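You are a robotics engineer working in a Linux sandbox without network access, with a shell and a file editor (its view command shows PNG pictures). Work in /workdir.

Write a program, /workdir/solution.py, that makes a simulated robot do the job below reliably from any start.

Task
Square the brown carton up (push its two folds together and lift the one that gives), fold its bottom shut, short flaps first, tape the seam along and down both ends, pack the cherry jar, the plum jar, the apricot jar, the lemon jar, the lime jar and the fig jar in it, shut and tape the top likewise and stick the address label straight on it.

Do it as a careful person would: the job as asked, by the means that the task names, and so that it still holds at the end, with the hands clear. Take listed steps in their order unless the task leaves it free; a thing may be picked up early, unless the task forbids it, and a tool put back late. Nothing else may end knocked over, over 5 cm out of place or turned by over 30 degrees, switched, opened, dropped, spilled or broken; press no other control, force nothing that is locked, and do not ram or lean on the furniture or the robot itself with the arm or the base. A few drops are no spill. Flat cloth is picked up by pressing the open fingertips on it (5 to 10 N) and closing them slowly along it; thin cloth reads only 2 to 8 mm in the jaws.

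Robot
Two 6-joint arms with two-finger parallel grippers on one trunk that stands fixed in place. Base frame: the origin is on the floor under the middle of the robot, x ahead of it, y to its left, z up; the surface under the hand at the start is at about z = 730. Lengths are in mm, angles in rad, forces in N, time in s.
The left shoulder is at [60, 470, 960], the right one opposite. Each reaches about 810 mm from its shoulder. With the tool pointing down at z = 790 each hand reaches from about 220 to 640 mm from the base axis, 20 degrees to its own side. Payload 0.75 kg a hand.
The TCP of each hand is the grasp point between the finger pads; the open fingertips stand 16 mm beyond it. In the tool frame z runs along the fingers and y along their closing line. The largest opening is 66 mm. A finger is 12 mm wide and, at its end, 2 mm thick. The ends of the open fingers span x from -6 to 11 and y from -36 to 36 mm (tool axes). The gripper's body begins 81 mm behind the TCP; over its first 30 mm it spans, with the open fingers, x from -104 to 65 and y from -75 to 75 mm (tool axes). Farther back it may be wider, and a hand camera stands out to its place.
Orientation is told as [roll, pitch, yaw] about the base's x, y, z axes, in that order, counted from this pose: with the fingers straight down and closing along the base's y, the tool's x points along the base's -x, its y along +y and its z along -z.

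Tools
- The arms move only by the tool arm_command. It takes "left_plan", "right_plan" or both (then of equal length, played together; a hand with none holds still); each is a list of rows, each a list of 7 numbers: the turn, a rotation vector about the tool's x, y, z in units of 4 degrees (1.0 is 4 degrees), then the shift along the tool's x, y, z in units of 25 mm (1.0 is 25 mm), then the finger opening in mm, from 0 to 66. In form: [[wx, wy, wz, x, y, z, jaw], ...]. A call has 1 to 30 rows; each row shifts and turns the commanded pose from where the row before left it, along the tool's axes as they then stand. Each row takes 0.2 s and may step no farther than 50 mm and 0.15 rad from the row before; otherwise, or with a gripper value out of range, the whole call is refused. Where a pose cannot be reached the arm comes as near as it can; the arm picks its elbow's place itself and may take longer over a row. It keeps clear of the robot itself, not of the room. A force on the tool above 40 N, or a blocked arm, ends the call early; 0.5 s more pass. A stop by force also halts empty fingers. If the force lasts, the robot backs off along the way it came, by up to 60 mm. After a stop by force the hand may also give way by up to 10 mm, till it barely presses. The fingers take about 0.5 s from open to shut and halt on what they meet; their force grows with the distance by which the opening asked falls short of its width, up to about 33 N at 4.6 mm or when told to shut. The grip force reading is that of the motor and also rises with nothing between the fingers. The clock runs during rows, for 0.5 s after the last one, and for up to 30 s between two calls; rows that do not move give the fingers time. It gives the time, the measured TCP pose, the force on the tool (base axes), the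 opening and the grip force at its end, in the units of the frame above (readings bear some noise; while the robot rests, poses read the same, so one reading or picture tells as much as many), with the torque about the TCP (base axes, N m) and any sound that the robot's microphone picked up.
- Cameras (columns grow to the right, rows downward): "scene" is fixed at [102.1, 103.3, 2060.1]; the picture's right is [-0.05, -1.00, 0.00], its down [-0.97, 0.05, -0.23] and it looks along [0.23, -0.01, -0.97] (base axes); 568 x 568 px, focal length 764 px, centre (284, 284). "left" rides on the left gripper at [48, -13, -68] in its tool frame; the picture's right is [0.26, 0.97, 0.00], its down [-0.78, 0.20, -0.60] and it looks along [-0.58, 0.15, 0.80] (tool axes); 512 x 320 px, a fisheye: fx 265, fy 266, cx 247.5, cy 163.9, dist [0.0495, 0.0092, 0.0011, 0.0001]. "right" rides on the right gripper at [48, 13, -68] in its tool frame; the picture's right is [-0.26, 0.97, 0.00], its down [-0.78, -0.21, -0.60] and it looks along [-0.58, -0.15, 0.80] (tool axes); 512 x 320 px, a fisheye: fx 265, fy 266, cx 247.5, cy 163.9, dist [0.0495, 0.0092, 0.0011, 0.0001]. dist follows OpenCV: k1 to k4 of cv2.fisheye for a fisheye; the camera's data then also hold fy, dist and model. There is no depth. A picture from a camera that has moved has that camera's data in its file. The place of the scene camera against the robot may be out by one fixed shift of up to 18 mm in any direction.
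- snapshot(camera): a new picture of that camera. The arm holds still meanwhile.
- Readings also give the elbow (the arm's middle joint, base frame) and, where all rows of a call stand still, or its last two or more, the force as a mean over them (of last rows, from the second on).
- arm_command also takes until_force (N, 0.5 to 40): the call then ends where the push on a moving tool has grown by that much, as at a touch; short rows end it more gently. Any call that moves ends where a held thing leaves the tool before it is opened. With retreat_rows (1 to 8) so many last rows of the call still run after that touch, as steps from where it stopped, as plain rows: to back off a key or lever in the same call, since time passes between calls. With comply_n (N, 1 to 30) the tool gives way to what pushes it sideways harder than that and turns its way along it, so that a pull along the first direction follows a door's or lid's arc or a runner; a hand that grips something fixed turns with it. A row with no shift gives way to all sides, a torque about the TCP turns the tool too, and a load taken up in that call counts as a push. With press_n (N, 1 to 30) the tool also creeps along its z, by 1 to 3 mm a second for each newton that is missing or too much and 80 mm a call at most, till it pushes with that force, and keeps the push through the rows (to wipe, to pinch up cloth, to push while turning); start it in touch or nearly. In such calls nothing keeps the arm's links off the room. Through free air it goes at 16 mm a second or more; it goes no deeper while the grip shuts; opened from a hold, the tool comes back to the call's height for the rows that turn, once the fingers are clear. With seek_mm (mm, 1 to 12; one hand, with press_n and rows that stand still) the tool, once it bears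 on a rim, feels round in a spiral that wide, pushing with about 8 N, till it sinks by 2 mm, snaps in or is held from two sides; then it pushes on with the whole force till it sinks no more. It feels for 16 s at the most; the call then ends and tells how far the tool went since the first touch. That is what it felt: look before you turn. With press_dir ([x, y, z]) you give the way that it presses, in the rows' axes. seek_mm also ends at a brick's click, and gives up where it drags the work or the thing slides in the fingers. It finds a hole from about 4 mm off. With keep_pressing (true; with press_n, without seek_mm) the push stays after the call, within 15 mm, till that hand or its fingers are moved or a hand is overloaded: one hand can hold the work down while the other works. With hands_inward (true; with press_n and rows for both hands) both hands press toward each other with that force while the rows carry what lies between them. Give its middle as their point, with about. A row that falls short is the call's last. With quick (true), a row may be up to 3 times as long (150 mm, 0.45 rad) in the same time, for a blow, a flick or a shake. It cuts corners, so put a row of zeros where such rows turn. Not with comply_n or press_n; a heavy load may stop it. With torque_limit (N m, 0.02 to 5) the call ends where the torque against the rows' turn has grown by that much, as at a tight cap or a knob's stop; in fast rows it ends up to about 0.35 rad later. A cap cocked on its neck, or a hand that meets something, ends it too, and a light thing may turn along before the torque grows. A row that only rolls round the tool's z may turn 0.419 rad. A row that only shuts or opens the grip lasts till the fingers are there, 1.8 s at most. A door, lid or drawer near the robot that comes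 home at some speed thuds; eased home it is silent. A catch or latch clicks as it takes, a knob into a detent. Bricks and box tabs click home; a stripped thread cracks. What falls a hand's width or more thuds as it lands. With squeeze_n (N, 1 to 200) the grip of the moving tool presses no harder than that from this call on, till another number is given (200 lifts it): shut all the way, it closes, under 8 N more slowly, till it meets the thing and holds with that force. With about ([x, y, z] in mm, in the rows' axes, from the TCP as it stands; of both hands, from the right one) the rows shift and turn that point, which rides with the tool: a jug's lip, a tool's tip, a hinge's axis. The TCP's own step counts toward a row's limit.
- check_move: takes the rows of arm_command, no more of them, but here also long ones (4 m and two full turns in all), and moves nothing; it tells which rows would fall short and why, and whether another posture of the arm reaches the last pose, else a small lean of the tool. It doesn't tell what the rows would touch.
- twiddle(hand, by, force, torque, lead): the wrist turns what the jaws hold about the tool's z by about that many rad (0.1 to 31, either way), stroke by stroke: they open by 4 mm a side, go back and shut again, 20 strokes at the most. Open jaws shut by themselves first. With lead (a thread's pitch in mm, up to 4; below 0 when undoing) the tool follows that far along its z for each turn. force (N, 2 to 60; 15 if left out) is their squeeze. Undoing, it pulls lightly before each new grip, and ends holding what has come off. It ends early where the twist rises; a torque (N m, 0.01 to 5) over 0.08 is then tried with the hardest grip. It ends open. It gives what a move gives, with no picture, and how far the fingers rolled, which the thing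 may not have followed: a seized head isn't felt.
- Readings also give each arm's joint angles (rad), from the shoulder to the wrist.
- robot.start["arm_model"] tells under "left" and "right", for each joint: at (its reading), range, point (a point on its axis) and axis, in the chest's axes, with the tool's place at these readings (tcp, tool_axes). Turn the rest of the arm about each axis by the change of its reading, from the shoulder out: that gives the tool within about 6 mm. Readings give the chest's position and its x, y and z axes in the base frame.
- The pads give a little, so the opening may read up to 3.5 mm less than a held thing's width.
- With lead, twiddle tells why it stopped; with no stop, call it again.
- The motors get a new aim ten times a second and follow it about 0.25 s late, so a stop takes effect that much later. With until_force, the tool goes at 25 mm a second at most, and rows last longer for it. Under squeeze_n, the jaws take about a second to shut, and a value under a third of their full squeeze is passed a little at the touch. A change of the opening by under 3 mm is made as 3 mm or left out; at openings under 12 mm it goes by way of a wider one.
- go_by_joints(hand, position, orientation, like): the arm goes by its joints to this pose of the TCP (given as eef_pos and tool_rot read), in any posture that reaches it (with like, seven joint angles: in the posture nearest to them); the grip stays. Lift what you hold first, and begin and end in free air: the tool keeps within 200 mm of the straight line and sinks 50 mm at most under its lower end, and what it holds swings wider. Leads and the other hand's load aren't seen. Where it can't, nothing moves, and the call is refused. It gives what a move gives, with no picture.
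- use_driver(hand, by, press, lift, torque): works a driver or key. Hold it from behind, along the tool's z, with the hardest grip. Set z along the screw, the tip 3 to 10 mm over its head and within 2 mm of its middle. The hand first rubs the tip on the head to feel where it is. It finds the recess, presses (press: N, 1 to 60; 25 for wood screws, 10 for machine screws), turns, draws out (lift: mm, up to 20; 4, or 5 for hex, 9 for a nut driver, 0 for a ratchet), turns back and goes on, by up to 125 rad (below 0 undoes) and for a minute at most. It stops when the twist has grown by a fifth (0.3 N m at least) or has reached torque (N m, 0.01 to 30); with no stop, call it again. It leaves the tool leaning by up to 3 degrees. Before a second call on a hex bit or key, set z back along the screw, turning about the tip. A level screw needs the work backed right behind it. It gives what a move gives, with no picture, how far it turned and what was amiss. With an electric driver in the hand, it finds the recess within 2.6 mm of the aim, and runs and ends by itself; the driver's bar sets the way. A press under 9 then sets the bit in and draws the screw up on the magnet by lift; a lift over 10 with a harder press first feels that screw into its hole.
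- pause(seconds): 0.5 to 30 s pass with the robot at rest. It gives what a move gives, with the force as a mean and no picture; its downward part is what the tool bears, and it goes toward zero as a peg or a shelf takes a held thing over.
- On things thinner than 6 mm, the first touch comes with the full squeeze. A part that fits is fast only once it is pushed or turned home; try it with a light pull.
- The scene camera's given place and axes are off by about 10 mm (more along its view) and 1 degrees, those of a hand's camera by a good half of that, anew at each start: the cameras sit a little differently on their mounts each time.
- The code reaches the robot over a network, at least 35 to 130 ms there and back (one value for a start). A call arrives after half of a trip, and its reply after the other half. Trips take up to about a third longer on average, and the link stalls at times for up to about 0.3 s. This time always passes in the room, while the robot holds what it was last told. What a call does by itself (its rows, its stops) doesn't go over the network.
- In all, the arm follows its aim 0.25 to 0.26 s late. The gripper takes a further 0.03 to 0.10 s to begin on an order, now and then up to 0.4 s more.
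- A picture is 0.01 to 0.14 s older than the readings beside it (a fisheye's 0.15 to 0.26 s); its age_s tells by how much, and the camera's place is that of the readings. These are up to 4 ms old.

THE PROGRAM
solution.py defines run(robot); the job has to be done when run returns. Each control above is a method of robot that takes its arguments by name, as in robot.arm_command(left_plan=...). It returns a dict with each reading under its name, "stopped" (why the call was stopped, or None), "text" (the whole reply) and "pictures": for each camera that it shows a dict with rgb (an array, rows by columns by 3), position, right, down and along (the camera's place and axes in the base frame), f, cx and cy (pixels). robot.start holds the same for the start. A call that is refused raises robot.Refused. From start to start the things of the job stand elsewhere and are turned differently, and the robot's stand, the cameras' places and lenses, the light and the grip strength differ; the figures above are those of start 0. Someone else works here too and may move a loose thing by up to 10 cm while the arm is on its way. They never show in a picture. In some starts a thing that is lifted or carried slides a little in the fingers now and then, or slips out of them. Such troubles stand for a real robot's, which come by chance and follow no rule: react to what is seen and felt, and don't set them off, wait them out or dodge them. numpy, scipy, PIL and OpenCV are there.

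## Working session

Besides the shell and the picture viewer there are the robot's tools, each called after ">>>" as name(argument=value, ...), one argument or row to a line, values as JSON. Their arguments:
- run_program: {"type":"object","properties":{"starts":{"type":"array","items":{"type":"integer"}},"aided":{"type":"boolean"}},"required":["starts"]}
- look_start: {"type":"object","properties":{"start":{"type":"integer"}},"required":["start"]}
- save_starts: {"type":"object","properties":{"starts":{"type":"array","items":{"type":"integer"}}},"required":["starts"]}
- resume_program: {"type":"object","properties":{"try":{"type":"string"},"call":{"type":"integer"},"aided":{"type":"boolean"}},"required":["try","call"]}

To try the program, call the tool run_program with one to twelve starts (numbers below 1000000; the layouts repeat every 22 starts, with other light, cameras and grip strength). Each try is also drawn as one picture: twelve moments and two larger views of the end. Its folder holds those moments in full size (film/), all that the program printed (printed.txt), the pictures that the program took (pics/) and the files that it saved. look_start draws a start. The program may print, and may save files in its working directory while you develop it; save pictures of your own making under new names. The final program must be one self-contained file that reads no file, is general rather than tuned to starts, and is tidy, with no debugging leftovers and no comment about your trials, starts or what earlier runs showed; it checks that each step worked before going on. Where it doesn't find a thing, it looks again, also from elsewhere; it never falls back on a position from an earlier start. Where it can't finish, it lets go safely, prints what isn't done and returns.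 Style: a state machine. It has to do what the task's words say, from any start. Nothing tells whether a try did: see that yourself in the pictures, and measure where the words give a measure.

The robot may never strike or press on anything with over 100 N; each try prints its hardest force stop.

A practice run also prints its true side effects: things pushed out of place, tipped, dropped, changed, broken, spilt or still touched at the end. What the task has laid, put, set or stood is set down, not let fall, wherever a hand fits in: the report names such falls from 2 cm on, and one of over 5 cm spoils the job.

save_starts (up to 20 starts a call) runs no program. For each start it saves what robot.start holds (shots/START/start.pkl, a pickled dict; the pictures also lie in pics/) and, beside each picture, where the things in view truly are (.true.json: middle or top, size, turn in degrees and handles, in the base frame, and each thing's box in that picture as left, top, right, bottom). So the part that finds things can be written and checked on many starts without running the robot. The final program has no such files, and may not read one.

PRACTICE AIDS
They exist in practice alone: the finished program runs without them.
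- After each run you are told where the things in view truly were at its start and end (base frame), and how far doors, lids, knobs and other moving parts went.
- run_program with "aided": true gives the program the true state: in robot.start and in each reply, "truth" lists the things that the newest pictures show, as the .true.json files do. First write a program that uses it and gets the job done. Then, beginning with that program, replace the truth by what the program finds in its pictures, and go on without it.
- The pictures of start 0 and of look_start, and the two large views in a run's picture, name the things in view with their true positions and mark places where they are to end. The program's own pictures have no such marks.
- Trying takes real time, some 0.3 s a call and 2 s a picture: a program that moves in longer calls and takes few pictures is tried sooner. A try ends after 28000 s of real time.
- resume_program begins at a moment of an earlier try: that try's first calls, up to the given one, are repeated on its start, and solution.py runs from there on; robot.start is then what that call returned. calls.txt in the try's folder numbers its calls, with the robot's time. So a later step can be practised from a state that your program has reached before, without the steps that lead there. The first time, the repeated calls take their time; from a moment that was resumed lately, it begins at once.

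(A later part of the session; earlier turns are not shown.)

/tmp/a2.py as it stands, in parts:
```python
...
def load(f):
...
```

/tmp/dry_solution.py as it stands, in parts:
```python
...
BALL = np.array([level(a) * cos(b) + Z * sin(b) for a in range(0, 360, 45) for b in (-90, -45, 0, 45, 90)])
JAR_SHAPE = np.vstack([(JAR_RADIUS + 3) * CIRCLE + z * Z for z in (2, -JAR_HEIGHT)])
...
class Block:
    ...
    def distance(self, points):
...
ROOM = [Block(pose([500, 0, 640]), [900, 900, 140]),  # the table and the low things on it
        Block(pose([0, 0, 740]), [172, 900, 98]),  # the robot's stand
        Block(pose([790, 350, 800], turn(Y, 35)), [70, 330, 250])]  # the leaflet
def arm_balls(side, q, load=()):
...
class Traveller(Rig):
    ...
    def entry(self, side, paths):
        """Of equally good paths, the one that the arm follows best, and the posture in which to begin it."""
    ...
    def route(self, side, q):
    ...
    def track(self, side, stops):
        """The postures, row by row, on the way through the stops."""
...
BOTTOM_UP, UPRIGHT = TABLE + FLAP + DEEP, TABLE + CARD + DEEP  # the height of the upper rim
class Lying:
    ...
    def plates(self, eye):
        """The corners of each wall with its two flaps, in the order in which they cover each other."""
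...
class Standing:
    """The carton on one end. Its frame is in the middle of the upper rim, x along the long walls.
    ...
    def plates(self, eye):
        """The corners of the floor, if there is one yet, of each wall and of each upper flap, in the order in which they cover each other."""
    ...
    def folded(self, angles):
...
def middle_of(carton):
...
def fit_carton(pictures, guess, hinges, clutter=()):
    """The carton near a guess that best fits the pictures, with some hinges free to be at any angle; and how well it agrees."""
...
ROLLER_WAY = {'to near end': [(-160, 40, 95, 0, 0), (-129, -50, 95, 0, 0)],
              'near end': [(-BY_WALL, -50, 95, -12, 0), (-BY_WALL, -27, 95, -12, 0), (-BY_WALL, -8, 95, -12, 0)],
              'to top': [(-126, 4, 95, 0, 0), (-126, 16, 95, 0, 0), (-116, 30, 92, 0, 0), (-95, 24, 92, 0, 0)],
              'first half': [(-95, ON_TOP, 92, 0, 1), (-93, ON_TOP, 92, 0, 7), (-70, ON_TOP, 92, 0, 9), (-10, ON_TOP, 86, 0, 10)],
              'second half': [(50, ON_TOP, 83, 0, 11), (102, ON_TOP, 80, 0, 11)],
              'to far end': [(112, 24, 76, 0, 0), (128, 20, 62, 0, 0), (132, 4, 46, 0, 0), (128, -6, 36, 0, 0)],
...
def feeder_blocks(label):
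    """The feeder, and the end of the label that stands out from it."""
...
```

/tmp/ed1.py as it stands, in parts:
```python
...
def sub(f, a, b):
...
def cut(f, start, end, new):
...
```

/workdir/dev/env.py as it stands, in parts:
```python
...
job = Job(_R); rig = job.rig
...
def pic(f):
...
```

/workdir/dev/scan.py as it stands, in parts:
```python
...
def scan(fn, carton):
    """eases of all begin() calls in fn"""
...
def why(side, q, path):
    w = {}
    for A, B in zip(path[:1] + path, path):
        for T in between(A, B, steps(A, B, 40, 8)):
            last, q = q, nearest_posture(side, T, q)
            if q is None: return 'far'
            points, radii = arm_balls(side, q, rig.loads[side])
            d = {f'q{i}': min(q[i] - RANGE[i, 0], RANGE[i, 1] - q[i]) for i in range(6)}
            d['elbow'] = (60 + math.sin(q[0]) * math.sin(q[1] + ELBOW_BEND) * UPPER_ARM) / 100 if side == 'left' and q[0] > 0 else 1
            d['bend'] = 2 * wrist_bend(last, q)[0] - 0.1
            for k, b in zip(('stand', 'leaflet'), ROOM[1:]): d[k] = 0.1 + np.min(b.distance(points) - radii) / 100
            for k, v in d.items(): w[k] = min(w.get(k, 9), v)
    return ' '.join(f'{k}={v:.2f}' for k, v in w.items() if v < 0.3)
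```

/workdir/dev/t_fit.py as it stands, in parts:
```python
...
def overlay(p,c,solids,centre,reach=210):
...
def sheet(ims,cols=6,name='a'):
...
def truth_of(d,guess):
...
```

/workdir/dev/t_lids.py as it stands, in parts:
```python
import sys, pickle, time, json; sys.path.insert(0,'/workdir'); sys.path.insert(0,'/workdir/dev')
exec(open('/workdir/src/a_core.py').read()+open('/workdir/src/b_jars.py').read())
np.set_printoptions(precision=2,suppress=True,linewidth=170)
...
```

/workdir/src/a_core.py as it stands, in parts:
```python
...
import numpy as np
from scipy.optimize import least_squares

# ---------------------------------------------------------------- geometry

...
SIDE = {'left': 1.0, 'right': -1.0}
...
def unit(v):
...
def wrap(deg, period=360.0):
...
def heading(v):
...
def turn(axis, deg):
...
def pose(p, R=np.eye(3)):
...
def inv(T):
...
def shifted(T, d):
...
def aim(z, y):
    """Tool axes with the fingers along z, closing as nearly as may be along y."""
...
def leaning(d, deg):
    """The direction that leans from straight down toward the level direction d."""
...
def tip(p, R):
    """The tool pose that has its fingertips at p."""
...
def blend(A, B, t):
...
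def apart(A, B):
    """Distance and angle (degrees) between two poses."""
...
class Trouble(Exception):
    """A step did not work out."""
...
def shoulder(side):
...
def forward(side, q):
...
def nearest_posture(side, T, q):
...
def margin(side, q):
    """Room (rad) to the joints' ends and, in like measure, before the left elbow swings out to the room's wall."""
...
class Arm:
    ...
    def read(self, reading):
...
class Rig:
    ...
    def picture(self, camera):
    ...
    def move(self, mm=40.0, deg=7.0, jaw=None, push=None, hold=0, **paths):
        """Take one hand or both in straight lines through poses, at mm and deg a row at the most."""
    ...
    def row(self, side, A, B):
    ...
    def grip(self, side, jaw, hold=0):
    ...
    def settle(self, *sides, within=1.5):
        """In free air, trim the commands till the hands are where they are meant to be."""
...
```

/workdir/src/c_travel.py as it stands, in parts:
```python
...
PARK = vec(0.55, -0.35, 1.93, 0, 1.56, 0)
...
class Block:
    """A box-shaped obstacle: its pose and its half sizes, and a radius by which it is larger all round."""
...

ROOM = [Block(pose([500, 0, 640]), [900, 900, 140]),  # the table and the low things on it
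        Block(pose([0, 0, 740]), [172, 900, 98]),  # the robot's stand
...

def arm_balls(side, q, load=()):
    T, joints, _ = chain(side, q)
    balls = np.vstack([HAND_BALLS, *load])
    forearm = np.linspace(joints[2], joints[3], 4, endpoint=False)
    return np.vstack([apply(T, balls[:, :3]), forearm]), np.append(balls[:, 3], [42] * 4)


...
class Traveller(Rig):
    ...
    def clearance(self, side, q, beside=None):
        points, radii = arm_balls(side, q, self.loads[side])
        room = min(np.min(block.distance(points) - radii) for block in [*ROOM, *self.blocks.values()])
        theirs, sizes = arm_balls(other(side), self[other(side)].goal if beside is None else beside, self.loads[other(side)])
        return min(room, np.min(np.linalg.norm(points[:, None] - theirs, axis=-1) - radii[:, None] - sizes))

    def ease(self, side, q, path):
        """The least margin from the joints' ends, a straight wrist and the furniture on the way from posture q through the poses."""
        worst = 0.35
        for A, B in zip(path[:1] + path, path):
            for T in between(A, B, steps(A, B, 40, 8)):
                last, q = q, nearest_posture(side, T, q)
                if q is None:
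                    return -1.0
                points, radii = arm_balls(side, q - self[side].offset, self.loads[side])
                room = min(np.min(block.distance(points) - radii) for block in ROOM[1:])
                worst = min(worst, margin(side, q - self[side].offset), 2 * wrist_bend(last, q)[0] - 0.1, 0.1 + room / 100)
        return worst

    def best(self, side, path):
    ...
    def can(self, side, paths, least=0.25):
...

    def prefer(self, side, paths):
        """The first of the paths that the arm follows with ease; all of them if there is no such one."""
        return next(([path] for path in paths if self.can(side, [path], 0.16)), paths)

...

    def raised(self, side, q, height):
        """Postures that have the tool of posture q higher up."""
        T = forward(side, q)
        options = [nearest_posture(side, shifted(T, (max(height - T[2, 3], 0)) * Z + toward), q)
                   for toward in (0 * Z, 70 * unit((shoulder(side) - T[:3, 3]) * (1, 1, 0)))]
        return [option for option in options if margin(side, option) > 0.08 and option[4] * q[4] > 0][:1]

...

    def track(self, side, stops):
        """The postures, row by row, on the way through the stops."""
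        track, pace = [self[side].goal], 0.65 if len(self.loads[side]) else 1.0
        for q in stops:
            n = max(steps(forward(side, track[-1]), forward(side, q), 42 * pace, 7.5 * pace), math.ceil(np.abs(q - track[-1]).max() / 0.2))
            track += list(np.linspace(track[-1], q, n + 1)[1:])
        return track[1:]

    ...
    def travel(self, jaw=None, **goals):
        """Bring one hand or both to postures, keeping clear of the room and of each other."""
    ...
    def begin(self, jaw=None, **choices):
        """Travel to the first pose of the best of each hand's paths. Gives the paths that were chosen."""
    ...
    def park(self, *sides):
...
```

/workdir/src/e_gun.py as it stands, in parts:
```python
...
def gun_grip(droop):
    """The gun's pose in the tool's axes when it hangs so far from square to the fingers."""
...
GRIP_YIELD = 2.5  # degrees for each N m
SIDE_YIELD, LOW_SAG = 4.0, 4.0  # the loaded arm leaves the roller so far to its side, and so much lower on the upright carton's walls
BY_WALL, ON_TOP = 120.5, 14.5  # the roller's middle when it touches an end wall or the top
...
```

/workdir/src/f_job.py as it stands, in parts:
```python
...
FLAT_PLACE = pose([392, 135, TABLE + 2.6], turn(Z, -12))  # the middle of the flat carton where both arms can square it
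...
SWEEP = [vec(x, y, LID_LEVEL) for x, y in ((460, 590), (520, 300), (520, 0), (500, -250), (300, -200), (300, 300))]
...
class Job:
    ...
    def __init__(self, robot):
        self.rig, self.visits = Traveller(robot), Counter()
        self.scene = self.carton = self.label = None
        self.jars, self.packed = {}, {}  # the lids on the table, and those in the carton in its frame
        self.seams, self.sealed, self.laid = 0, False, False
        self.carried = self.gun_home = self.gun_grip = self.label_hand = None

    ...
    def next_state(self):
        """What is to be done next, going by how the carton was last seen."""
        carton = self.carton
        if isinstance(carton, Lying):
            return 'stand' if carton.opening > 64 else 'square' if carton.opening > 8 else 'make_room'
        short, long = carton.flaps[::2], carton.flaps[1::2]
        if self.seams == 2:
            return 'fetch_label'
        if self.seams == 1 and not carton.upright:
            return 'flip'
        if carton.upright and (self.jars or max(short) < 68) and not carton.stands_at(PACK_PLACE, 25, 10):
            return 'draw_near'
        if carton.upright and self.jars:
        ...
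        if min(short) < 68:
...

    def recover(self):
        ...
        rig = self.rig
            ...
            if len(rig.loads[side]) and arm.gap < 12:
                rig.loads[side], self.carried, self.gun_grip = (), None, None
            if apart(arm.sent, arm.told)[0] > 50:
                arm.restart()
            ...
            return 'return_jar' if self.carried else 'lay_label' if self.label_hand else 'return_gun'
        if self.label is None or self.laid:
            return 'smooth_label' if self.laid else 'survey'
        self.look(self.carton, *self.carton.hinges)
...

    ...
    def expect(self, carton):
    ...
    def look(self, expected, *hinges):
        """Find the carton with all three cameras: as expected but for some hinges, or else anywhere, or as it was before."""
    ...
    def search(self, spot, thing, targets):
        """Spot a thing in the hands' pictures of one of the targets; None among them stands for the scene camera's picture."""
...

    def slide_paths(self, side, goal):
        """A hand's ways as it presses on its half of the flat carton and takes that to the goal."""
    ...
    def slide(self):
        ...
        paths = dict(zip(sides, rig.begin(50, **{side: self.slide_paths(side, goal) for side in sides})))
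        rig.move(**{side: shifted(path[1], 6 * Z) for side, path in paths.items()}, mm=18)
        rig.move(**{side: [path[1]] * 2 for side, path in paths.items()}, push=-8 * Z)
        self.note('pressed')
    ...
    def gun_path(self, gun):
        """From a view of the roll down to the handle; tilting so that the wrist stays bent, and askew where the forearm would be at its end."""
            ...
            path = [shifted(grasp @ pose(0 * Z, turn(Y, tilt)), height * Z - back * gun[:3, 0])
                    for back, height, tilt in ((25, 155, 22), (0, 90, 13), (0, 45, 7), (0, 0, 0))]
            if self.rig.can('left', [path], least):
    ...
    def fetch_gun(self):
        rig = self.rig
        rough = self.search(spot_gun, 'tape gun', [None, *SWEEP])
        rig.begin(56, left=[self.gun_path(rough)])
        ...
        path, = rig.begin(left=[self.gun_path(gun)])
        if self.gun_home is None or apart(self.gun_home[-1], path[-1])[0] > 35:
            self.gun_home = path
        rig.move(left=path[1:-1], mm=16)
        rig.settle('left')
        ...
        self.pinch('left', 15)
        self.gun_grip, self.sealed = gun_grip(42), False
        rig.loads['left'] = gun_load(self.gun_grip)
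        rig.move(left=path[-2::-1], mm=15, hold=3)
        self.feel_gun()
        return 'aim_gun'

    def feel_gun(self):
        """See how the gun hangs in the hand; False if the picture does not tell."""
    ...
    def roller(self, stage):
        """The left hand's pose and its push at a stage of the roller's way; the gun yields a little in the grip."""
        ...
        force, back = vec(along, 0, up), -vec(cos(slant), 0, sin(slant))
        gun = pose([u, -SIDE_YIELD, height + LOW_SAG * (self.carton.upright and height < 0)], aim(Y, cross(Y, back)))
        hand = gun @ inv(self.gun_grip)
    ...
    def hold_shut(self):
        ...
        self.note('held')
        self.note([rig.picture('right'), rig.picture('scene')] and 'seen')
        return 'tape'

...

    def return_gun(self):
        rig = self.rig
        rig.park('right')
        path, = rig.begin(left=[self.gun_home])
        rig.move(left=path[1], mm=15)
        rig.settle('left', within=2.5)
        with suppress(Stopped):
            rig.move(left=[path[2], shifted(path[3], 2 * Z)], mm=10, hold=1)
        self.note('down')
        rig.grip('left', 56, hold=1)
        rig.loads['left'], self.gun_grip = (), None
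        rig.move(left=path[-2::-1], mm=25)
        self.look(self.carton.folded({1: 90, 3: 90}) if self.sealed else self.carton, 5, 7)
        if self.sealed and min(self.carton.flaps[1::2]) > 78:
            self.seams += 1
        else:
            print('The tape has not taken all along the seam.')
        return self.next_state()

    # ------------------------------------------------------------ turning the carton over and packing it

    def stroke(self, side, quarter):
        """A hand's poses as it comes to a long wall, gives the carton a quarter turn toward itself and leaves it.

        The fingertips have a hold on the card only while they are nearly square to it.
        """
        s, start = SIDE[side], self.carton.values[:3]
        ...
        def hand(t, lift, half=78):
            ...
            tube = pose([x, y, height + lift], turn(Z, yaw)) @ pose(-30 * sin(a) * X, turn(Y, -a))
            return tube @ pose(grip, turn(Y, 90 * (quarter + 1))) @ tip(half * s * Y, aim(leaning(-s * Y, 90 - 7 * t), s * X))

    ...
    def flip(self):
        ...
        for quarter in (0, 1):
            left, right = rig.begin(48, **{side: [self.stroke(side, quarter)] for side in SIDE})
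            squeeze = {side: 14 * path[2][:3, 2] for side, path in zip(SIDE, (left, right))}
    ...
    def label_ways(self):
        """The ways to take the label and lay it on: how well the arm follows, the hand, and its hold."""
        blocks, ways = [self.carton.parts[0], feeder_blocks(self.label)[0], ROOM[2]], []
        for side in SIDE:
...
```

View /workdir/v/a.png

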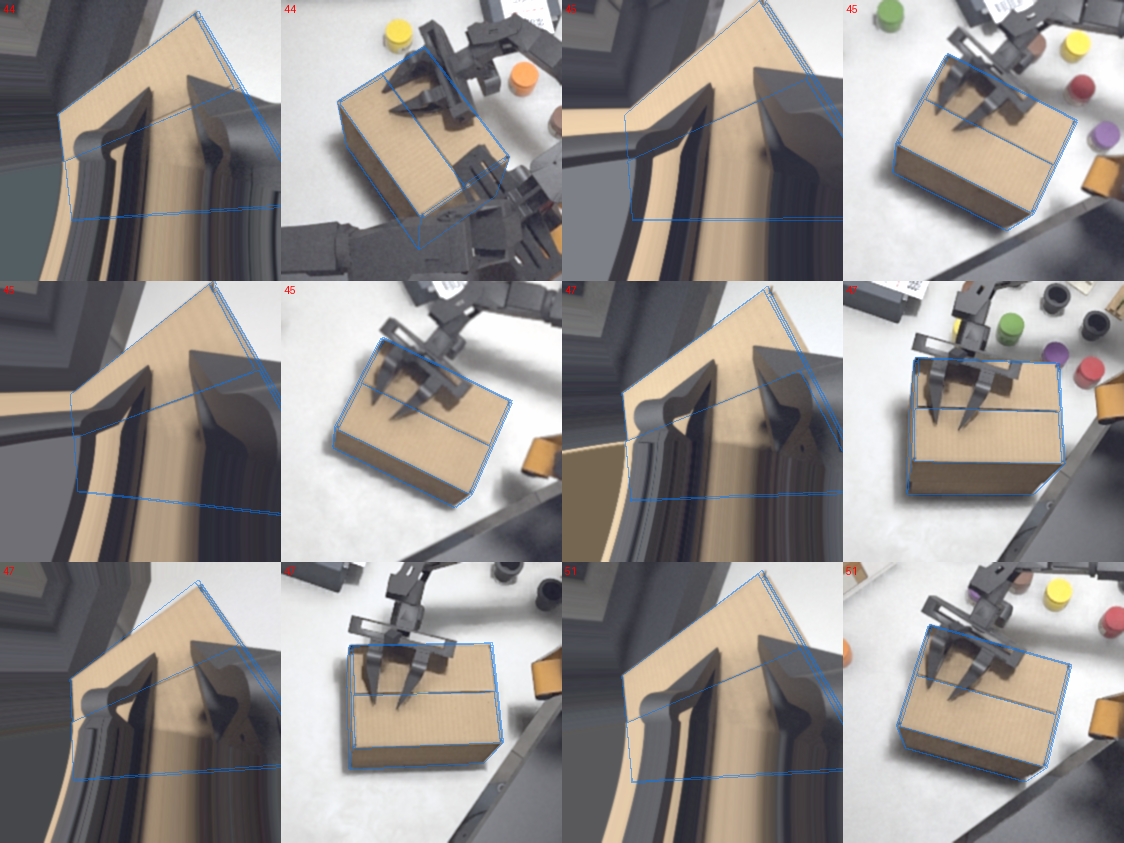

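```bash
cd /workdir && cat > /tmp/h2.py <<'E'
exec(open('/workdir/dev/t_fit.py').read())
ims=[]; E=[]
for d in sorted(glob.glob('/workdir/runs/100_start*')):
    for f in sorted(glob.glob(d+'/ck_*_tape.pkl')):
        n=int(f.split('ck_')[1][:3]); job,_=pickle.load(open(f,'rb')); rig=job.rig
        fs=[g for g in sorted(glob.glob(d+'/p_*.pkl')) if n-3<=int(g.split('p_')[1][:3])<=n]
        P=[pic(g) for g in fs]; 
        guess=job.carton.folded(dict.fromkeys(range(4),90)); T=truth_of(P[-1][1],guess)
        def solids(side):
            pts,r=arm_balls(side,rig[side].q,rig.loads[side]); return [p+(k+8)*BALL for p,k in zip(pts,r)]
        def err(c):
            e=c.values-T.values; return [e[:2]@T.u[:2],e[:2]@T.v[:2],e[2]]
        jars=[lid+JAR_SHAPE for lid in job.jars.values()]
        R,S=P[0][0],P[1][0]; row=[]
        for pics,cl in (([S],jars),([R,S],jars+solids('left')),([R,S],jars),([R],jars)):
            c,a=fit_carton(pics,guess,(),cl); row.append(err(c)+[a])
            if d[-2:] in ('62',) or n==389:
              if len(pics)==2: 
                for p,_ in P: ims.append((overlay(p,c,c.plates(p.T[:3,3]),middle_of(c)),d[-2:]))
        E.append(row); print(d[-2:],n,' | '.join(' '.join(f'{v:5.1f}' for v in r[:3])+f' {r[3]:.2f}' for r in row))
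print(np.sqrt(np.mean(np.array(E)**2,0)))
sheet(ims,4)
E
timeout 550 python3 /tmp/h2.py
```

```text
44 309   0.1  -0.4  -0.6 0.97 |  -8.2   1.3  -0.3 0.95 |  -7.8   1.0  -0.1 0.95 | -12.8   1.2   0.4 0.95
45 278  -0.5  -0.2   0.3 0.93 |  -3.6   1.5   0.7 0.95 |  -3.6   1.5   0.7 0.95 | -13.2   6.2  -0.5 0.98
45 764  -0.4   1.4   0.3 0.94 |  -0.7   1.0  -0.4 0.96 |  -0.7   1.0  -0.4 0.96 |  -1.9  -1.2   1.6 0.99
47 285  -1.1   0.1  -0.2 0.93 |  -5.3  -0.5  -0.2 0.90 |  -5.3  -0.5  -0.2 0.90 |  -2.5  -0.1  -1.2 0.90
47 717   1.4   1.8  -0.5 0.95 |   0.5   0.6  -0.2 0.93 |   0.5   0.6  -0.2 0.93 | -16.5  -0.3  -1.7 0.96
51 258   1.8   1.5  -0.7 0.96 |   0.4   1.3  -1.2 0.94 |   0.4   1.3  -1.2 0.94 |  -1.1   1.2  -1.2 0.93
51 693   2.9   2.8  -0.5 0.96 |   0.4  -0.3  -2.8 0.95 |   0.4  -0.3  -2.8 0.95 | -16.4  -2.2   0.2 0.93
53 311   1.3  -0.4  -0.2 0.95 | -25.3   6.6   1.3 0.92 |  -3.8   1.2  -0.2 0.90 | -21.2   8.5  -0.2 0.92
55 267  -1.5   1.7   0.2 0.94 |  -1.1   1.4   0.2 0.93 |  -1.1   1.4   0.2 0.93 |  -5.0   9.5  -6.0 0.97
56 275  -1.9  -0.2  -0.1 0.96 |  -5.3   1.8   0.9 0.91 |  -5.3   1.8   0.9 0.91 | -11.0   4.3   0.4 0.94
56 661  -1.7   0.8  -0.5 0.96 |  -1.3   0.5  -0.3 0.93 |  -1.3   0.5  -0.3 0.93 |  -0.6   0.5  -0.3 0.91
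61 271   1.1   1.6  -0.1 0.93 |  -3.4   3.1   0.2 0.90 |  -3.4   3.1   0.2 0.90 |  -9.9   3.8   0.2 0.92
61 733   1.4   2.0  -0.1 0.94 |   1.5   1.3  -0.4 0.92 |   1.5   1.3  -0.4 0.92 |  -9.5   0.9   0.4 0.94
62 278   2.4  -2.7  -1.7 0.92 |  -4.8  -0.2  -0.1 0.91 |  -4.8  -0.2  -0.1 0.91 |  -8.5   3.1  -0.7 0.94
63 340  -0.4   2.4  -0.1 0.97 |  -9.8   3.3  -0.1 0.91 | -10.6   3.9   0.2 0.89 | -29.9  37.8 -19.8 0.85
63 759   0.2   2.0  -0.4 0.97 |  -1.1   1.9  -0.1 0.94 |  -1.1   1.9   0.4 0.92 | -13.8   3.3  -0.6 0.94
64 299  -2.5   0.0   0.1 0.96 | -15.9   2.3   1.1 0.93 |  -8.6   0.4   1.4 0.90 | -26.1   4.0   1.4 0.94
64 389  -2.4   0.9   0.6 0.74 |  -9.2   1.2   1.4 0.78 |  -4.6   1.3   0.1 0.75 | -15.2   0.8   2.1 0.89
64 828  -2.9   1.8   0.5 0.95 | -13.2   1.3  -0.7 0.94 |  -4.5   0.5  -0.7 0.92 | -21.3   0.4   1.3 0.96
[[ 1.71  1.57  0.54  0.94]
 [ 8.66  2.19  0.94  0.92]
 [ 4.67  1.56  0.85  0.91]
 [14.87  9.48  4.86  0.94]]
```

View /workdir/v/a.png

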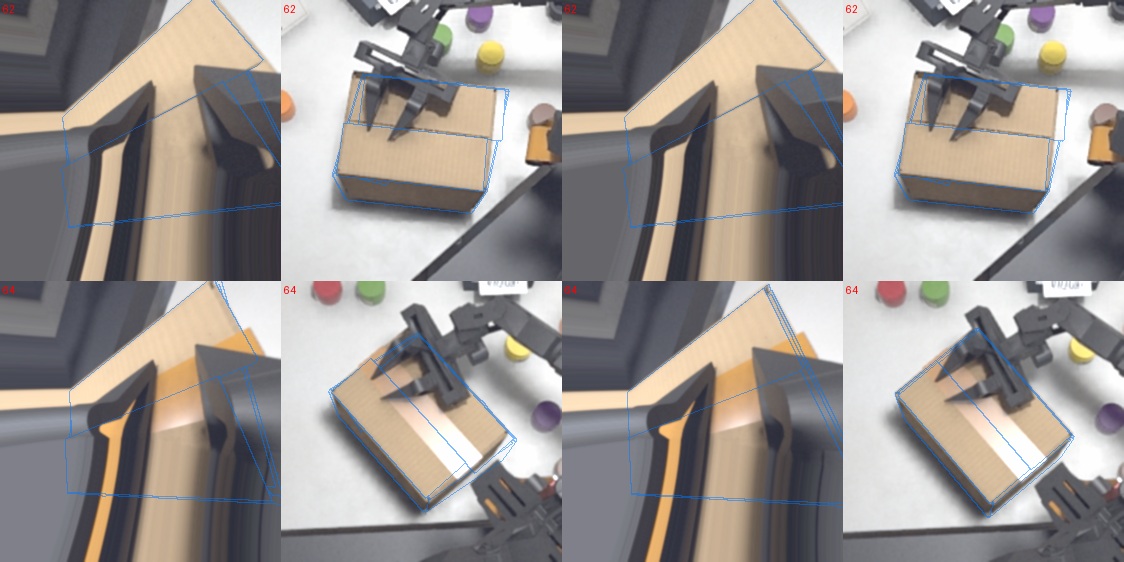

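```bash
cd /workdir && grep -v '^     #' runs/100_start62/log.txt | grep -B3 -A9 '^fetch_gun' | sed -E 's/ t\[[^]]*\]//' | cut -c1-150; cat > /tmp/r3.py <<'E'
exec(open('/workdir/dev/scan.py').read())
for s,k in ((62,0),(47,1),(61,1),(45,0)):
    fs=sorted(glob.glob(f'/workdir/runs/100_start{s}/ck_*_aim_gun.pkl'))
    job,_=pickle.load(open(fs[k],'rb')); rig=job.rig
    q,p=rig.entry('left',[[job.roller(stage)[0] for part in ROLLER_WAY.values() for stage in part]])
    r=rig.route('left',q); tr=rig.track('left',r)
    print(s,k,'start',rig['left'].goal,'stops',len(r),len(tr)); print('   ',*r)
    def parts(q):
        pts,rr=arm_balls('left',q,rig.loads['left']); return [int(np.min(b.distance(pts)-rr)) for b in (*ROOM,rig.blocks['carton'])]+[int(615-np.max(pts[:,1]+rr))]
    print('    ',np.min([parts(q) for q in tr],0),[parts(q)[3] for q in tr[::3]])
E
python3 /tmp/r3.py
```

```text
  [365] pair L e[0,-1,0] 1d F[4,-6,-1] g0 R e[1,-1,-1] 1d F[-1,0,-3] g0 S[339,41,38,0,87,50,87,50]
  [367] pair L e[-2,-3,2] 1d F[-1,0,-3] g0 R e[1,-2,2] 0d F[-8,-8,-4] g0 S[339,41,38,0,87,50,87,50]
  [373] look 216-222 [0.94] S[343,41,37,0,85,50,85,49] err[3.6,-0.9,-1.4,0.3,-2.1,0.0,0.0,0.0]
fetch_gun @222
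  [407] gun [575,465,757] 8 err[8.4,-3.8,-1.7][-0.0,0.0,-0.6]
  [417] at handle L e[1,-1,-2] 0d F[-4,1,2] g56 S[343,41,37,0,85,50,85,49]
  [418] pinched 21.9 L e[1,-1,-2] 0d F[-2,-1,4] g22 S[343,41,37,0,85,50,85,49]
  [423] grip [140,34,111] droop 40 err[8.5,-4.5,-6.9][-0.0,0.7,-0.7]
aim_gun @262
  [436] grip [140,36,110] droop 40 err[3.4,1.1,-4.6][0.0,0.9,-0.0]
  [436] aimed L e[0,-1,-2] 1d F[-2,-11,0] g22 S[338,49,42,0,85,50,87,50] roller[-161,8,42] h95 ax[5,1]
hold_shut @269
  [447] held L e[0,0,-1] 1d F[0,-7,-4] g22 R e[-1,2,-2] 1d F[1,4,30] g30 S[342,47,42,0,90,90,90,89] roller[-162,15,43] h95 ax[6,1]
62 0 start [ 0.24 -0.27  2.81 -2.31  0.49 -0.53] stops 2 37
    [ 0.24 -0.67  2.52 -0.84  0.49 -2.12] [ 1.52  0.29  1.18 -0.58  1.    0.69]
     [100  77 210 -23  24] [221, 231, 241, 230, 194, 157, 151, 101, 58, 45, 12, -15, 24]
47 1 start [-0.42 -0.13  2.66  2.18  0.53  0.59] stops 3 43
    [-0.42 -0.55  2.18  0.69  0.7   2.28] [ 1.47  0.56  0.7  -0.43  1.34  0.53] [ 1.47  0.5   1.   -0.46  1.12  0.64]
     [ 77  48 169  22  -4] [316, 327, 359, 384, 328, 256, 187, 131, 96, 68, 46, 30, 22, 44, 24]
61 1 start [-0.05 -0.1   2.63  2.79  0.41  0.24] stops 3 53
    [ 0.55 -0.35  1.93  0.    1.56  0.  ] [ 1.49  0.29  1.26 -0.69  0.88  0.79] [ 1.49  0.31  1.43 -0.82  0.74  0.97]
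     [ 77  49 184  18  75] [226, 196, 166, 144, 137, 131, 124, 131, 147, 175, 208, 211, 150, 98, 60, 18, 23, 25]
45 0 start [ 0.23 -0.37  2.88 -2.31  0.47 -0.54] stops 2 38
    [ 0.23 -0.78  2.57 -0.75  0.52 -2.23] [ 1.53  0.27  1.21 -0.6   0.98  0.7 ]
     [ 98  60 229 -23  17] [230, 238, 246, 244, 220, 180, 161, 121, 71, 50, 24, -6, -17]
```

```bash
cd /workdir && sed -n '1673p' runs/100_start53/solution.py; grep -A14 -m1 '^slide' runs/100_start53/log.txt | cut -c1-190; grep -h -E '\] (pressed|slid) .*L\[' runs/100_start*/log.txt | sed -E 's/ t\[[^]]*\]//' | cut -c1-130 | head -40
```

```text
        rig.move(**{side: path[2:4] for side, path in paths.items()}, mm=12, deg=3, hold=1)
slide @95
     #96 l n18 lag[-44,34,253] 118d dq[2.7,-30.7,-20.6,-8.0,51.8,-111.0] F[0,-1,2] g49.9
     #96 r n18 lag[-29,-380,253] 59d dq[-30.9,-70.1,51.2,-1.9,22.4,27.5] F[-4,-8,2] g49.9
     #97 l n1 lag[7,-2,-2] 1d dq[-0.4,1.1,-1.5,0.1,0.4,0.0] F[2,-1,3] g49.9
     #97 r n1 lag[-1,4,-7] 1d dq[0.1,1.0,-0.5,0.7,-0.7,-1.0] F[4,6,-3] g49.9
     #98 r n1 lag[-3,9,20] 2d dq[0.4,-1.4,-1.3,0.9,1.1,0.1] F[5,10,-3] g49.9
     #99 r n1 lag[1,3,12] 2d dq[-0.3,-1.3,0.1,1.0,-0.2,-0.6] F[0,1,-4] g49.9
     #100 l n3 lag[2,-2,48] 1d dq[0.4,-8.4,-1.6,-2.7,10.4,3.6] F[1,-1,2] g49.9
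     #100 r n3 lag[3,7,70] 2d dq[-0.3,-6.0,-2.6,1.0,6.5,-0.5] F[0,0,2] g49.9
     #101 l n2 lag[-1,-3,-3] 1d dq[0.6,0.8,-0.8,-0.7,0.7,1.4] F[-3,7,32] g50.2
     #101 r n2 lag[-2,-1,-2] 1d dq[-0.1,0.3,-0.3,1.0,0.6,-0.5] F[-4,-5,14] g49.8
  [142] pressed L e[-1,0,2] 1d F[-3,7,32] g50 R e[2,-1,3] 0d F[-4,-5,14] g50 L[320,245,-2,2] t[0.01,1.0,0.01]
  note: ['stopped in row 3 (left hand): the force on the tool passed its limit at 40 N (the readings are from after the stop); the commanded pose is now the mea']
     #102 l n11 lag[-12,1,-14] 1d dq[1.1,1.9,1.2,-0.2,-2.0,1.6] F[6,-4,4] g49.9
     #102 r n11 lag[-7,-6,-23] 3d dq[0.1,2.4,-0.1,1.0,0.3,-1.1] F[3,2,4] g49.8
  [102] pressed L e[-3,-1,1] 0d F[-3,3,19] g50 R e[2,-4,5] 1d F[-6,-8,19] g50 L[409,258,0,2]
  [104] slid L e[1,5,2] 1d F[-4,8,17] g50 R e[6,0,5] 1d F[6,8,5] g50 L[412,214,-12,2]
  [96] pressed L e[1,1,3] 1d F[-2,2,18] g50 R e[-1,1,5] 1d F[-1,-7,26] g50 L[400,247,-8,2]
  [98] slid L e[3,6,2] 0d F[-7,10,18] g50 R e[-1,7,7] 1d F[4,10,9] g50 L[411,214,-13,2]
  [133] pressed L e[0,-2,4] 0d F[-7,3,24] g50 L[448,324,-13,2]
  [136] slid L e[4,4,4] 0d F[6,2,7] g50 L[429,262,-12,2]
  [155] pressed L e[-2,-2,3] 0d F[-3,4,21] g50 R e[1,2,4] 0d F[-3,-7,18] g50 L[428,261,-11,2]
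  [156] slid L e[5,7,4] 1d F[-1,9,20] g50 R e[5,4,4] 1d F[6,10,6] g50 L[412,216,-12,2]
  [109] pressed L e[-1,0,2] 0d F[-3,4,22] g50 R e[1,-3,2] 0d F[-1,2,19] g50 L[382,238,-25,2]
  [112] slid L e[2,6,2] 1d F[-5,9,20] g49 R e[-6,5,3] 1d F[2,11,6] g50 L[404,211,-14,2]
  [142] pressed L e[-1,0,2] 1d F[-3,7,32] g50 R e[2,-1,3] 0d F[-4,-5,14] g50 L[320,245,-2,2]
  [172] pressed L e[0,1,3] 0d F[-4,4,22] g50 R e[0,2,4] 0d F[1,0,16] g50 L[327,244,-3,2]
  [175] slid L e[2,1,3] 1d F[-11,7,20] g49 R e[-4,3,3] 0d F[1,6,4] g49 L[406,209,-13,2]
  [100] pressed L e[0,-1,3] 0d F[-4,3,22] g50 R e[-3,1,4] 0d F[0,-1,22] g50 L[432,231,-17,2]
  [101] slid L e[6,3,3] 1d F[9,1,8] g50 R e[1,3,4] 1d F[6,10,8] g50 L[410,213,-11,2]
  [137] pressed L e[0,1,1] 1d F[-2,3,20] g50 R e[-1,-2,5] 0d F[-5,-8,18] g49 L[377,272,0,2]
  [139] slid L e[4,5,1] 1d F[-7,9,19] g49 R e[-1,2,6] 1d F[4,10,4] g50 L[411,211,-13,2]
  [121] pressed L e[0,2,3] 0d F[-1,2,18] g50 R e[-1,2,5] 1d F[-1,-3,27] g50 L[385,252,-20,2]
  [123] slid L e[2,7,2] 1d F[-7,11,18] g49 R e[-6,9,5] 1d F[2,9,9] g50 L[405,213,-14,2]
  [108] pressed L e[1,2,1] 0d F[-1,1,22] g50 R e[2,-2,6] 0d F[-6,-10,23] g50 L[378,266,0,2]
  [110] slid L e[3,7,2] 1d F[-7,11,22] g51 R e[1,3,6] 1d F[4,11,7] g50 L[403,214,-11,2]
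  [155] pressed L e[-2,-2,2] 0d F[-1,2,19] g49 R e[-2,-2,6] 0d F[-7,-13,24] g50 L[381,273,0,2]
  [158] slid L e[2,4,2] 1d F[-6,9,17] g49 R e[-2,4,6] 1d F[1,9,7] g50 L[411,214,-13,2]
  [132] pressed L e[-1,-3,0] 0d F[0,0,17] g50 R e[0,1,4] 0d F[-6,-12,24] g49 L[376,280,0,2]
  [134] slid L e[1,5,-1] 1d F[-8,9,15] g50 R e[2,8,5] 1d F[3,10,8] g50 L[413,217,-13,2]
  [192] pressed L e[1,0,-1] 0d F[0,1,20] g51 L[449,412,15,2]
  [196] slid L e[3,6,1] 1d F[3,5,6] g50 L[417,312,27,2]
  [217] pressed L e[-5,-1,0] 1d F[-2,1,18] g50 L[416,311,27,2]
  [219] slid L e[0,6,1] 1d F[2,2,5] g50 L[394,272,37,2]
  [271] pressed L e[-2,0,0] 1d F[-4,3,18] g50 L[393,271,38,2]
  [273] slid L e[3,4,1] 1d F[-3,10,19] g49 L[376,238,45,2]
```

```bash
cd /workdir && cp -r src /tmp/src_100 && cat > /tmp/ed2.py <<'E'
exec(open('/tmp/ed1.py').read())
T='src/c_travel.py'; J='src/f_job.py'; A='src/a_core.py'; G='src/e_gun.py'
cut(T,"ROOM = [Block","def arm_balls",'''TABLE_TOP = Block(pose([500, 0, 640]), [900, 900, 140])  # with the low things on it
STAND = Block(pose([0, 0, 740]), [172, 900, 98])
LEAFLET = Block(pose([790, 350, 800], turn(Y, 35)), [70, 330, 250])
WALL = Block(pose([500, 705, 1000]), [900, 100, 900])


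''')
sub(T,"[*ROOM, *self.blocks.values()]","[TABLE_TOP, STAND, LEAFLET, WALL, *self.blocks.values()]")
sub(T,"for block in ROOM[1:])","for block in (STAND, LEAFLET))")
sub(J,"feeder_blocks(self.label)[0], ROOM[2]]","feeder_blocks(self.label)[0], LEAFLET]")
sub(T,"def prefer(self, side, paths):","def prefer(self, side, paths, least=0.16):")
sub(T,"self.can(side, [path], 0.16)","self.can(side, [path], least)")
cut(T,"    def raised(self","    def track(self",'''    def vias(self, side, q):
        """Postures by which to leave posture q or to come to it: with the tool higher up, the shoulder lifted or the waist turned in."""
        T, vias = forward(side, q), [q - (0, 0.15, 0, 0, 0, 0), q - (0, 0.35, 0, 0, 0, 0), q - (min(q[0] - 0.7, 0), 0.35, 0, 0, 0, 0)]
        for height in (940, 1020, 1120):
            options = [nearest_posture(side, shifted(T, max(height - T[2, 3], 30) * Z + toward), q)
                       for toward in (0 * Z, 70 * unit((shoulder(side) - T[:3, 3]) * (1, 1, 0)))]
            vias += [option for option in options if margin(side, option) > 0.08 and option[4] * q[4] > 0][:1]
        return vias

    def route(self, side, q):
        """The stops on the shortest way to a posture, where coming near to things counts as a long detour."""
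        stops = np.array([self[side].goal, q, PARK, *self.vias(side, self[side].goal), *self.vias(side, q)])
        costs, checked = np.max(np.abs(stops[:, None] - stops) * (2, 2, 2, 1, 1, 1), axis=-1) + 0.1, set()
        while True:
            onward, way = dijkstra(costs, indices=1, return_predecessors=True)[1], [0]
            while way[-1] != 1:
                way.append(onward[way[-1]])
            fresh = {(min(leg), max(leg)) for leg in zip(way, way[1:])} - checked
            if not fresh:
                return list(stops[way[1:]])
            for a, b in fresh:
                postures_on_leg = np.linspace(stops[a], stops[b], int(5 * costs[a, b]) + 5)
                costs[[a, b], [b, a]] *= 1 + np.mean([max(20 - self.clearance(side, p), 0) ** 2 for p in postures_on_leg]) / 10
            checked |= fresh

''')
sub(A,"from scipy.optimize import least_squares\n","from scipy.optimize import least_squares\nfrom scipy.sparse.csgraph import dijkstra\n")
# slide
cut(J,"    def slide_paths(","        rig.move(**{side: shifted(path[1], 6 * Z) for side, path in paths.items()}, mm=18)",'''    def slide_paths(self, side, spot, goal):
        """A hand's ways as it presses on the flat carton, so far left of its middle, and takes it to the goal."""
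        s, paths = SIDE[side], []
        for swing, lean in product((0, -30, 30), (5, 18, 30)):
            press = tip([0, spot, 8 - s], turn(Z, swing) @ aim(leaning(-s * Y, lean), -X))
            path = [blend(self.carton.middle, goal, t) @ press for t in (0, 0.5, 1)]
            paths.append([shifted(path[0], 60 * Z), *path, shifted(path[-1], 50 * Z)])
        return self.rig.prefer(side, paths)

    def slide(self):
        """Bring the flat carton to where it is squared. Where not both hands reach, the left one first drags it by its leading side."""
        rig, flat, goal = self.rig, self.carton.middle, FLAT_PLACE
        choices = {side: self.slide_paths(side, 135 * s, goal) for side, s in SIDE.items()}
        if not all(rig.can(side, paths, 0.15) for side, paths in choices.items()):
            goal = blend(flat, FLAT_PLACE, 0.65)
            choices = {'left': self.slide_paths('left', math.copysign(60, (inv(flat) @ goal)[1, 3]), goal)}
        paths = dict(zip(choices, rig.begin(50, **choices)))
''')
sub(J,"for side, path in paths.items()}, push=-8 * Z)","for side, path in paths.items()}, push=-7 * Z)")
# gun
sub(J,"((25, 155, 22), (0, 90, 13), (0, 45, 7), (0, 0, 0))","((25, 155, 22), (18, 90, 14), (16, 40, 7), (0, 0, 0))")
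sub(J,"self.search(spot_gun, 'tape gun', [None, *SWEEP])","self.search(spot_gun, 'tape gun', [None, *SWEEP[::-1]])")
sub(J,'''        if self.gun_home is None or apart(self.gun_home[-1], path[-1])[0] > 35:
            self.gun_home = path
''','''        if self.gun_home is None or not self.gun_dropped and apart(self.gun_home[1][-1], path[-1])[0] > 35:
            self.gun_home = rig['left'].goal, path
''')
sub(J,"        self.gun_grip, self.sealed = gun_grip(42), False\n","        self.gun_grip = gun_grip(42)\n")
sub(J,"        self.feel_gun()\n        return 'aim_gun'","        self.feel_gun()\n        return 'return_gun' if self.sealed else 'aim_gun'")
sub(J,"        self.seams, self.sealed, self.laid = 0, False, False\n","        self.seams, self.sealed, self.gun_dropped, self.laid = 0, False, False, False\n")
sub(J,"                rig.loads[side], self.carried, self.gun_grip = (), None, None\n","                self.gun_dropped |= self.gun_grip is not None\n                rig.loads[side], self.carried, self.gun_grip = (), None, None\n")
cut(J,"    def return_gun(self):","    # ------------------------------------------------------------ turning the carton over",'''    def return_gun(self):
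        rig, (posture, path) = self.rig, self.gun_home
        rig.park('right')
        rig.travel(left=posture)
        rig.move(left=path[1], mm=15)
        rig.settle('left', within=2.5)
        with suppress(Stopped):
            rig.move(left=[path[2], shifted(path[3], 2 * Z)], mm=10, hold=1)
        self.note('down')
        if rig['left'].gap < 15:
            raise Trouble('the tape gun has slipped out of the hand')
        rig.grip('left', 56, hold=1)
        rig.loads['left'], self.gun_grip, self.gun_dropped = (), None, False
        rig.move(left=path[-2::-1], mm=25)
        return 'check_tape'

    def check_tape(self):
        self.look(self.carton.folded({1: 90, 3: 90}) if self.sealed else self.carton, 5, 7)
        if self.sealed and min(self.carton.flaps[1::2]) > 78:
            self.seams += 1
        else:
            print('The tape has not taken all along the seam.')
        self.sealed = False
        return self.next_state()

''')
sub(J,"        if self.label is None or self.laid:\n","        if self.sealed and not self.gun_dropped:\n            return 'check_tape'\n        if self.label is None or self.laid:\n")
sub(J,"        if self.seams == 2:\n            return 'fetch_label'\n","        if self.sealed:\n            return 'fetch_gun'\n        if self.seams == 2:\n            return 'fetch_label'\n")
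# hold_shut refit
sub(J,'''        self.note([rig.picture('right'), rig.picture('scene')] and 'seen')
''','''        shut, agreement = fit_carton([rig.picture('scene')], self.carton.folded({1: 90, 3: 90}), (), [lid + JAR_SHAPE for lid in self.jars.values()])
        self.note(f'refit {agreement:.2f} {np.round(shut.values[:4] - self.carton.values[:4], 1)}')
        if agreement < 0.62:
            raise Trouble('the flaps do not lie shut')
        self.expect(shut.folded(dict(enumerate(self.carton.flaps))))
''')
sub(J,"height + LOW_SAG * (self.carton.upright and height < 0)]","height + LOW_SAG * (self.carton.upright and max(u, height) < 0)]")
sub(G,"and so much lower on the upright carton's walls","and so much lower on the upright carton's near end")
# flip
sub(J,"    def stroke(self, side, quarter):","    def stroke(self, side, quarter, swing):")
sub(J,"leaning(-s * Y, 90 - 7 * t)","leaning(-s * Y, 90 + swing * (1 - t) - 7 * t)")
sub(J,"{side: [self.stroke(side, quarter)] for side in SIDE}","{side: rig.prefer(side, [self.stroke(side, quarter, swing) for swing in (0, 5, -5, 10, 15)], 0.07) for side in SIDE}")
E
python3 /tmp/ed2.py && sed -i "s/zip(('stand', 'leaflet'), ROOM\[1:\])/zip(('stand', 'leaflet'), (STAND, LEAFLET))/" dev/scan.py && grep -n ROOM src/*.py dev/*.py | head; cat > /tmp/fl2.py <<'E'
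exec(open('/workdir/dev/scan.py').read())
import time
for yaw in (35,40,45,50):
  for y in (45,65):
    o=[]
    for x in (325,340,355):
        job.carton=Standing(x,y,yaw,0,90,90,90,90,rim=BOTTOM_UP)
        t=''
        for side in SIDE:
            e=[rig.best(side,job.stroke(side,0,sw)) for sw in (0,5,-5,10,15)]; k=next((k for k,v in enumerate(e) if v>0.07),int(np.argmax(e)))
            t+=f"{k}:{e[k]:.2f} "
        o.append(t)
    print(yaw,y,'| '.join(o))
for x,y,yaw in ((546,446,-4),(560,461,6),(576,438,5),(598,473,5),(578,490,-2),(600,480,-8),(600,440,15),(623,409,20),(650,465,5),(704,462,0),(720,470,4)):
    gun=pose([x,y,757],turn(Z,yaw))
    try: path=job.gun_path(gun)
    except Trouble: print(x,y,yaw,'NO'); continue
    q,_=rig.entry('left',[path]); print(x,y,yaw,'askew',round(wrap(heading(path[-1][:3,2])-yaw)),f'{rig.ease("left",q,path):.2f}',why('left',q,path))
for s,st,k in ((62,'aim_gun',0),(47,'aim_gun',1),(61,'aim_gun',1),(45,'aim_gun',0),(64,'return_gun',0),(51,'return_gun',1),(47,'return_gun',0),(45,'return_gun',1)):
    fs=sorted(glob.glob(f'/workdir/runs/100_start{s}/ck_*_{st}.pkl'))
    job,_=pickle.load(open(fs[k],'rb')); rig=job.rig
    if st=='aim_gun': q,p=rig.entry('left',[[job.roller(stage)[0] for part in ROLLER_WAY.values() for stage in part]])
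    else: L=rig.loads['left']; rig.loads['left']=(); q,p=rig.entry('left',[job.gun_home]); rig.loads['left']=L
    t0=time.time(); r=rig.route('left',q); dt=time.time()-t0; tr=rig.track('left',r)
    def parts(q):
        pts,rr=arm_balls('left',q,rig.loads['left']); return [int(np.min(b.distance(pts)-rr)) for b in (TABLE_TOP,STAND,LEAFLET,WALL,rig.blocks['carton'])]
    G=np.array([-(forward('left',p)@job.gun_grip)[2,:3] for p in tr])
    print(s,st,f'{dt:.2f}s stops',len(r),len(tr),np.min([parts(q) for q in tr],0),'gravity range',G.min(0),G.max(0))
E
python3 /tmp/fl2.py
```

```text
dev/dry.py:25:                w['room'] = min(w.get('room', 999), min((bl.distance(pts[2:]) - rad[2:] + (50 if j == 0 else 0)).min() for j, bl in enumerate(ROOM)))
dev/s1.py:10:                q=nearest_posture(side,T,q); p,r=arm_balls(side,q); room=min(room,*[(b.distance(p)-r).min() for b in ROOM[1:]])
dev/s3.py:8:            p,r=arm_balls(side,q,g.loads[side]); print('  ',q,round(margin(side,q),2),[round((b.distance(p)-r).min()) for b in ROOM[1:]])
dev/s8.py:17:        pts,r=arm_balls('left',q,rig.loads['left']); print(q,[round(np.min(b.distance(pts)-r)) for b in ROOM[1:]])
35 45 0:0.10 0:0.21 | 0:0.10 0:0.17 | 0:0.10 0:0.13 
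35 65 0:0.10 0:0.18 | 0:0.10 0:0.14 | 0:0.10 0:0.09 
40 45 0:0.10 0:0.13 | 0:0.10 0:0.07 | 0:0.10 1:0.10 
40 65 0:0.10 0:0.08 | 0:0.10 1:0.11 | 0:0.10 3:0.13 
45 45 2:0.10 1:0.09 | 0:0.10 3:0.12 | 0:0.10 4:0.14 
45 65 2:0.10 3:0.13 | 0:0.10 3:0.07 | 0:0.10 4:0.10 
50 45 2:-0.01 4:0.13 | 2:0.10 4:0.08 | 0:0.10 4:0.03 
50 65 2:-0.01 4:0.09 | 2:0.10 4:0.04 | 0:0.10 4:-0.03 
546 446 -4 askew 0 0.16 q2=0.21 q3=0.16
560 461 6 askew 3 0.19 q2=0.24 q3=0.19
576 438 5 askew 0 0.18 q2=0.29 q3=0.18
598 473 5 askew 6 0.22 q3=0.22
578 490 -2 askew 0 0.34 
600 480 -8 askew 0 0.35 
600 440 15 askew 0 0.35 
623 409 20 askew 0 0.35 
650 465 5 askew 3 0.22 q3=0.22
704 462 0 askew -3 0.18 q3=0.30 bend=0.18
720 470 4 askew 6 0.16 bend=0.16
62 aim_gun 0.02s stops 2 35 [ 94  81 203  49  24] gravity range [-0.37  0.   -0.94] [1.   0.94 0.14]
47 aim_gun 0.10s stops 3 54 [ 77  26 162  -4  24] gravity range [-0.19 -0.69 -0.99] [1.   0.11 0.13]
61 aim_gun 0.07s stops 3 39 [ 77  24 179  55  19] gravity range [-0.4  -0.74 -0.93] [1.   0.09 0.12]
45 aim_gun 0.01s stops 2 35 [ 94  64 222  45  24] gravity range [-0.37  0.   -0.94] [1.   0.94 0.14]
64 return_gun 0.27s stops 3 49 [ 86  43 191  -8   4] gravity range [-0.44 -0.48 -1.  ] [1.   0.87 0.13]
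51 return_gun 0.16s stops 3 49 [ 80  92 146  31   5] gravity range [-0.46 -0.48 -0.99] [0.99 0.84 0.13]
47 return_gun 0.10s stops 3 49 [ 87  66 179  -4   4] gravity range [-0.47 -0.99 -0.99] [ 0.9  -0.    0.14]
45 return_gun 0.13s stops 4 48 [ 84  45 184  26   5] gravity range [-0.33 -0.48 -0.96] [1.   0.66 0.13]
```

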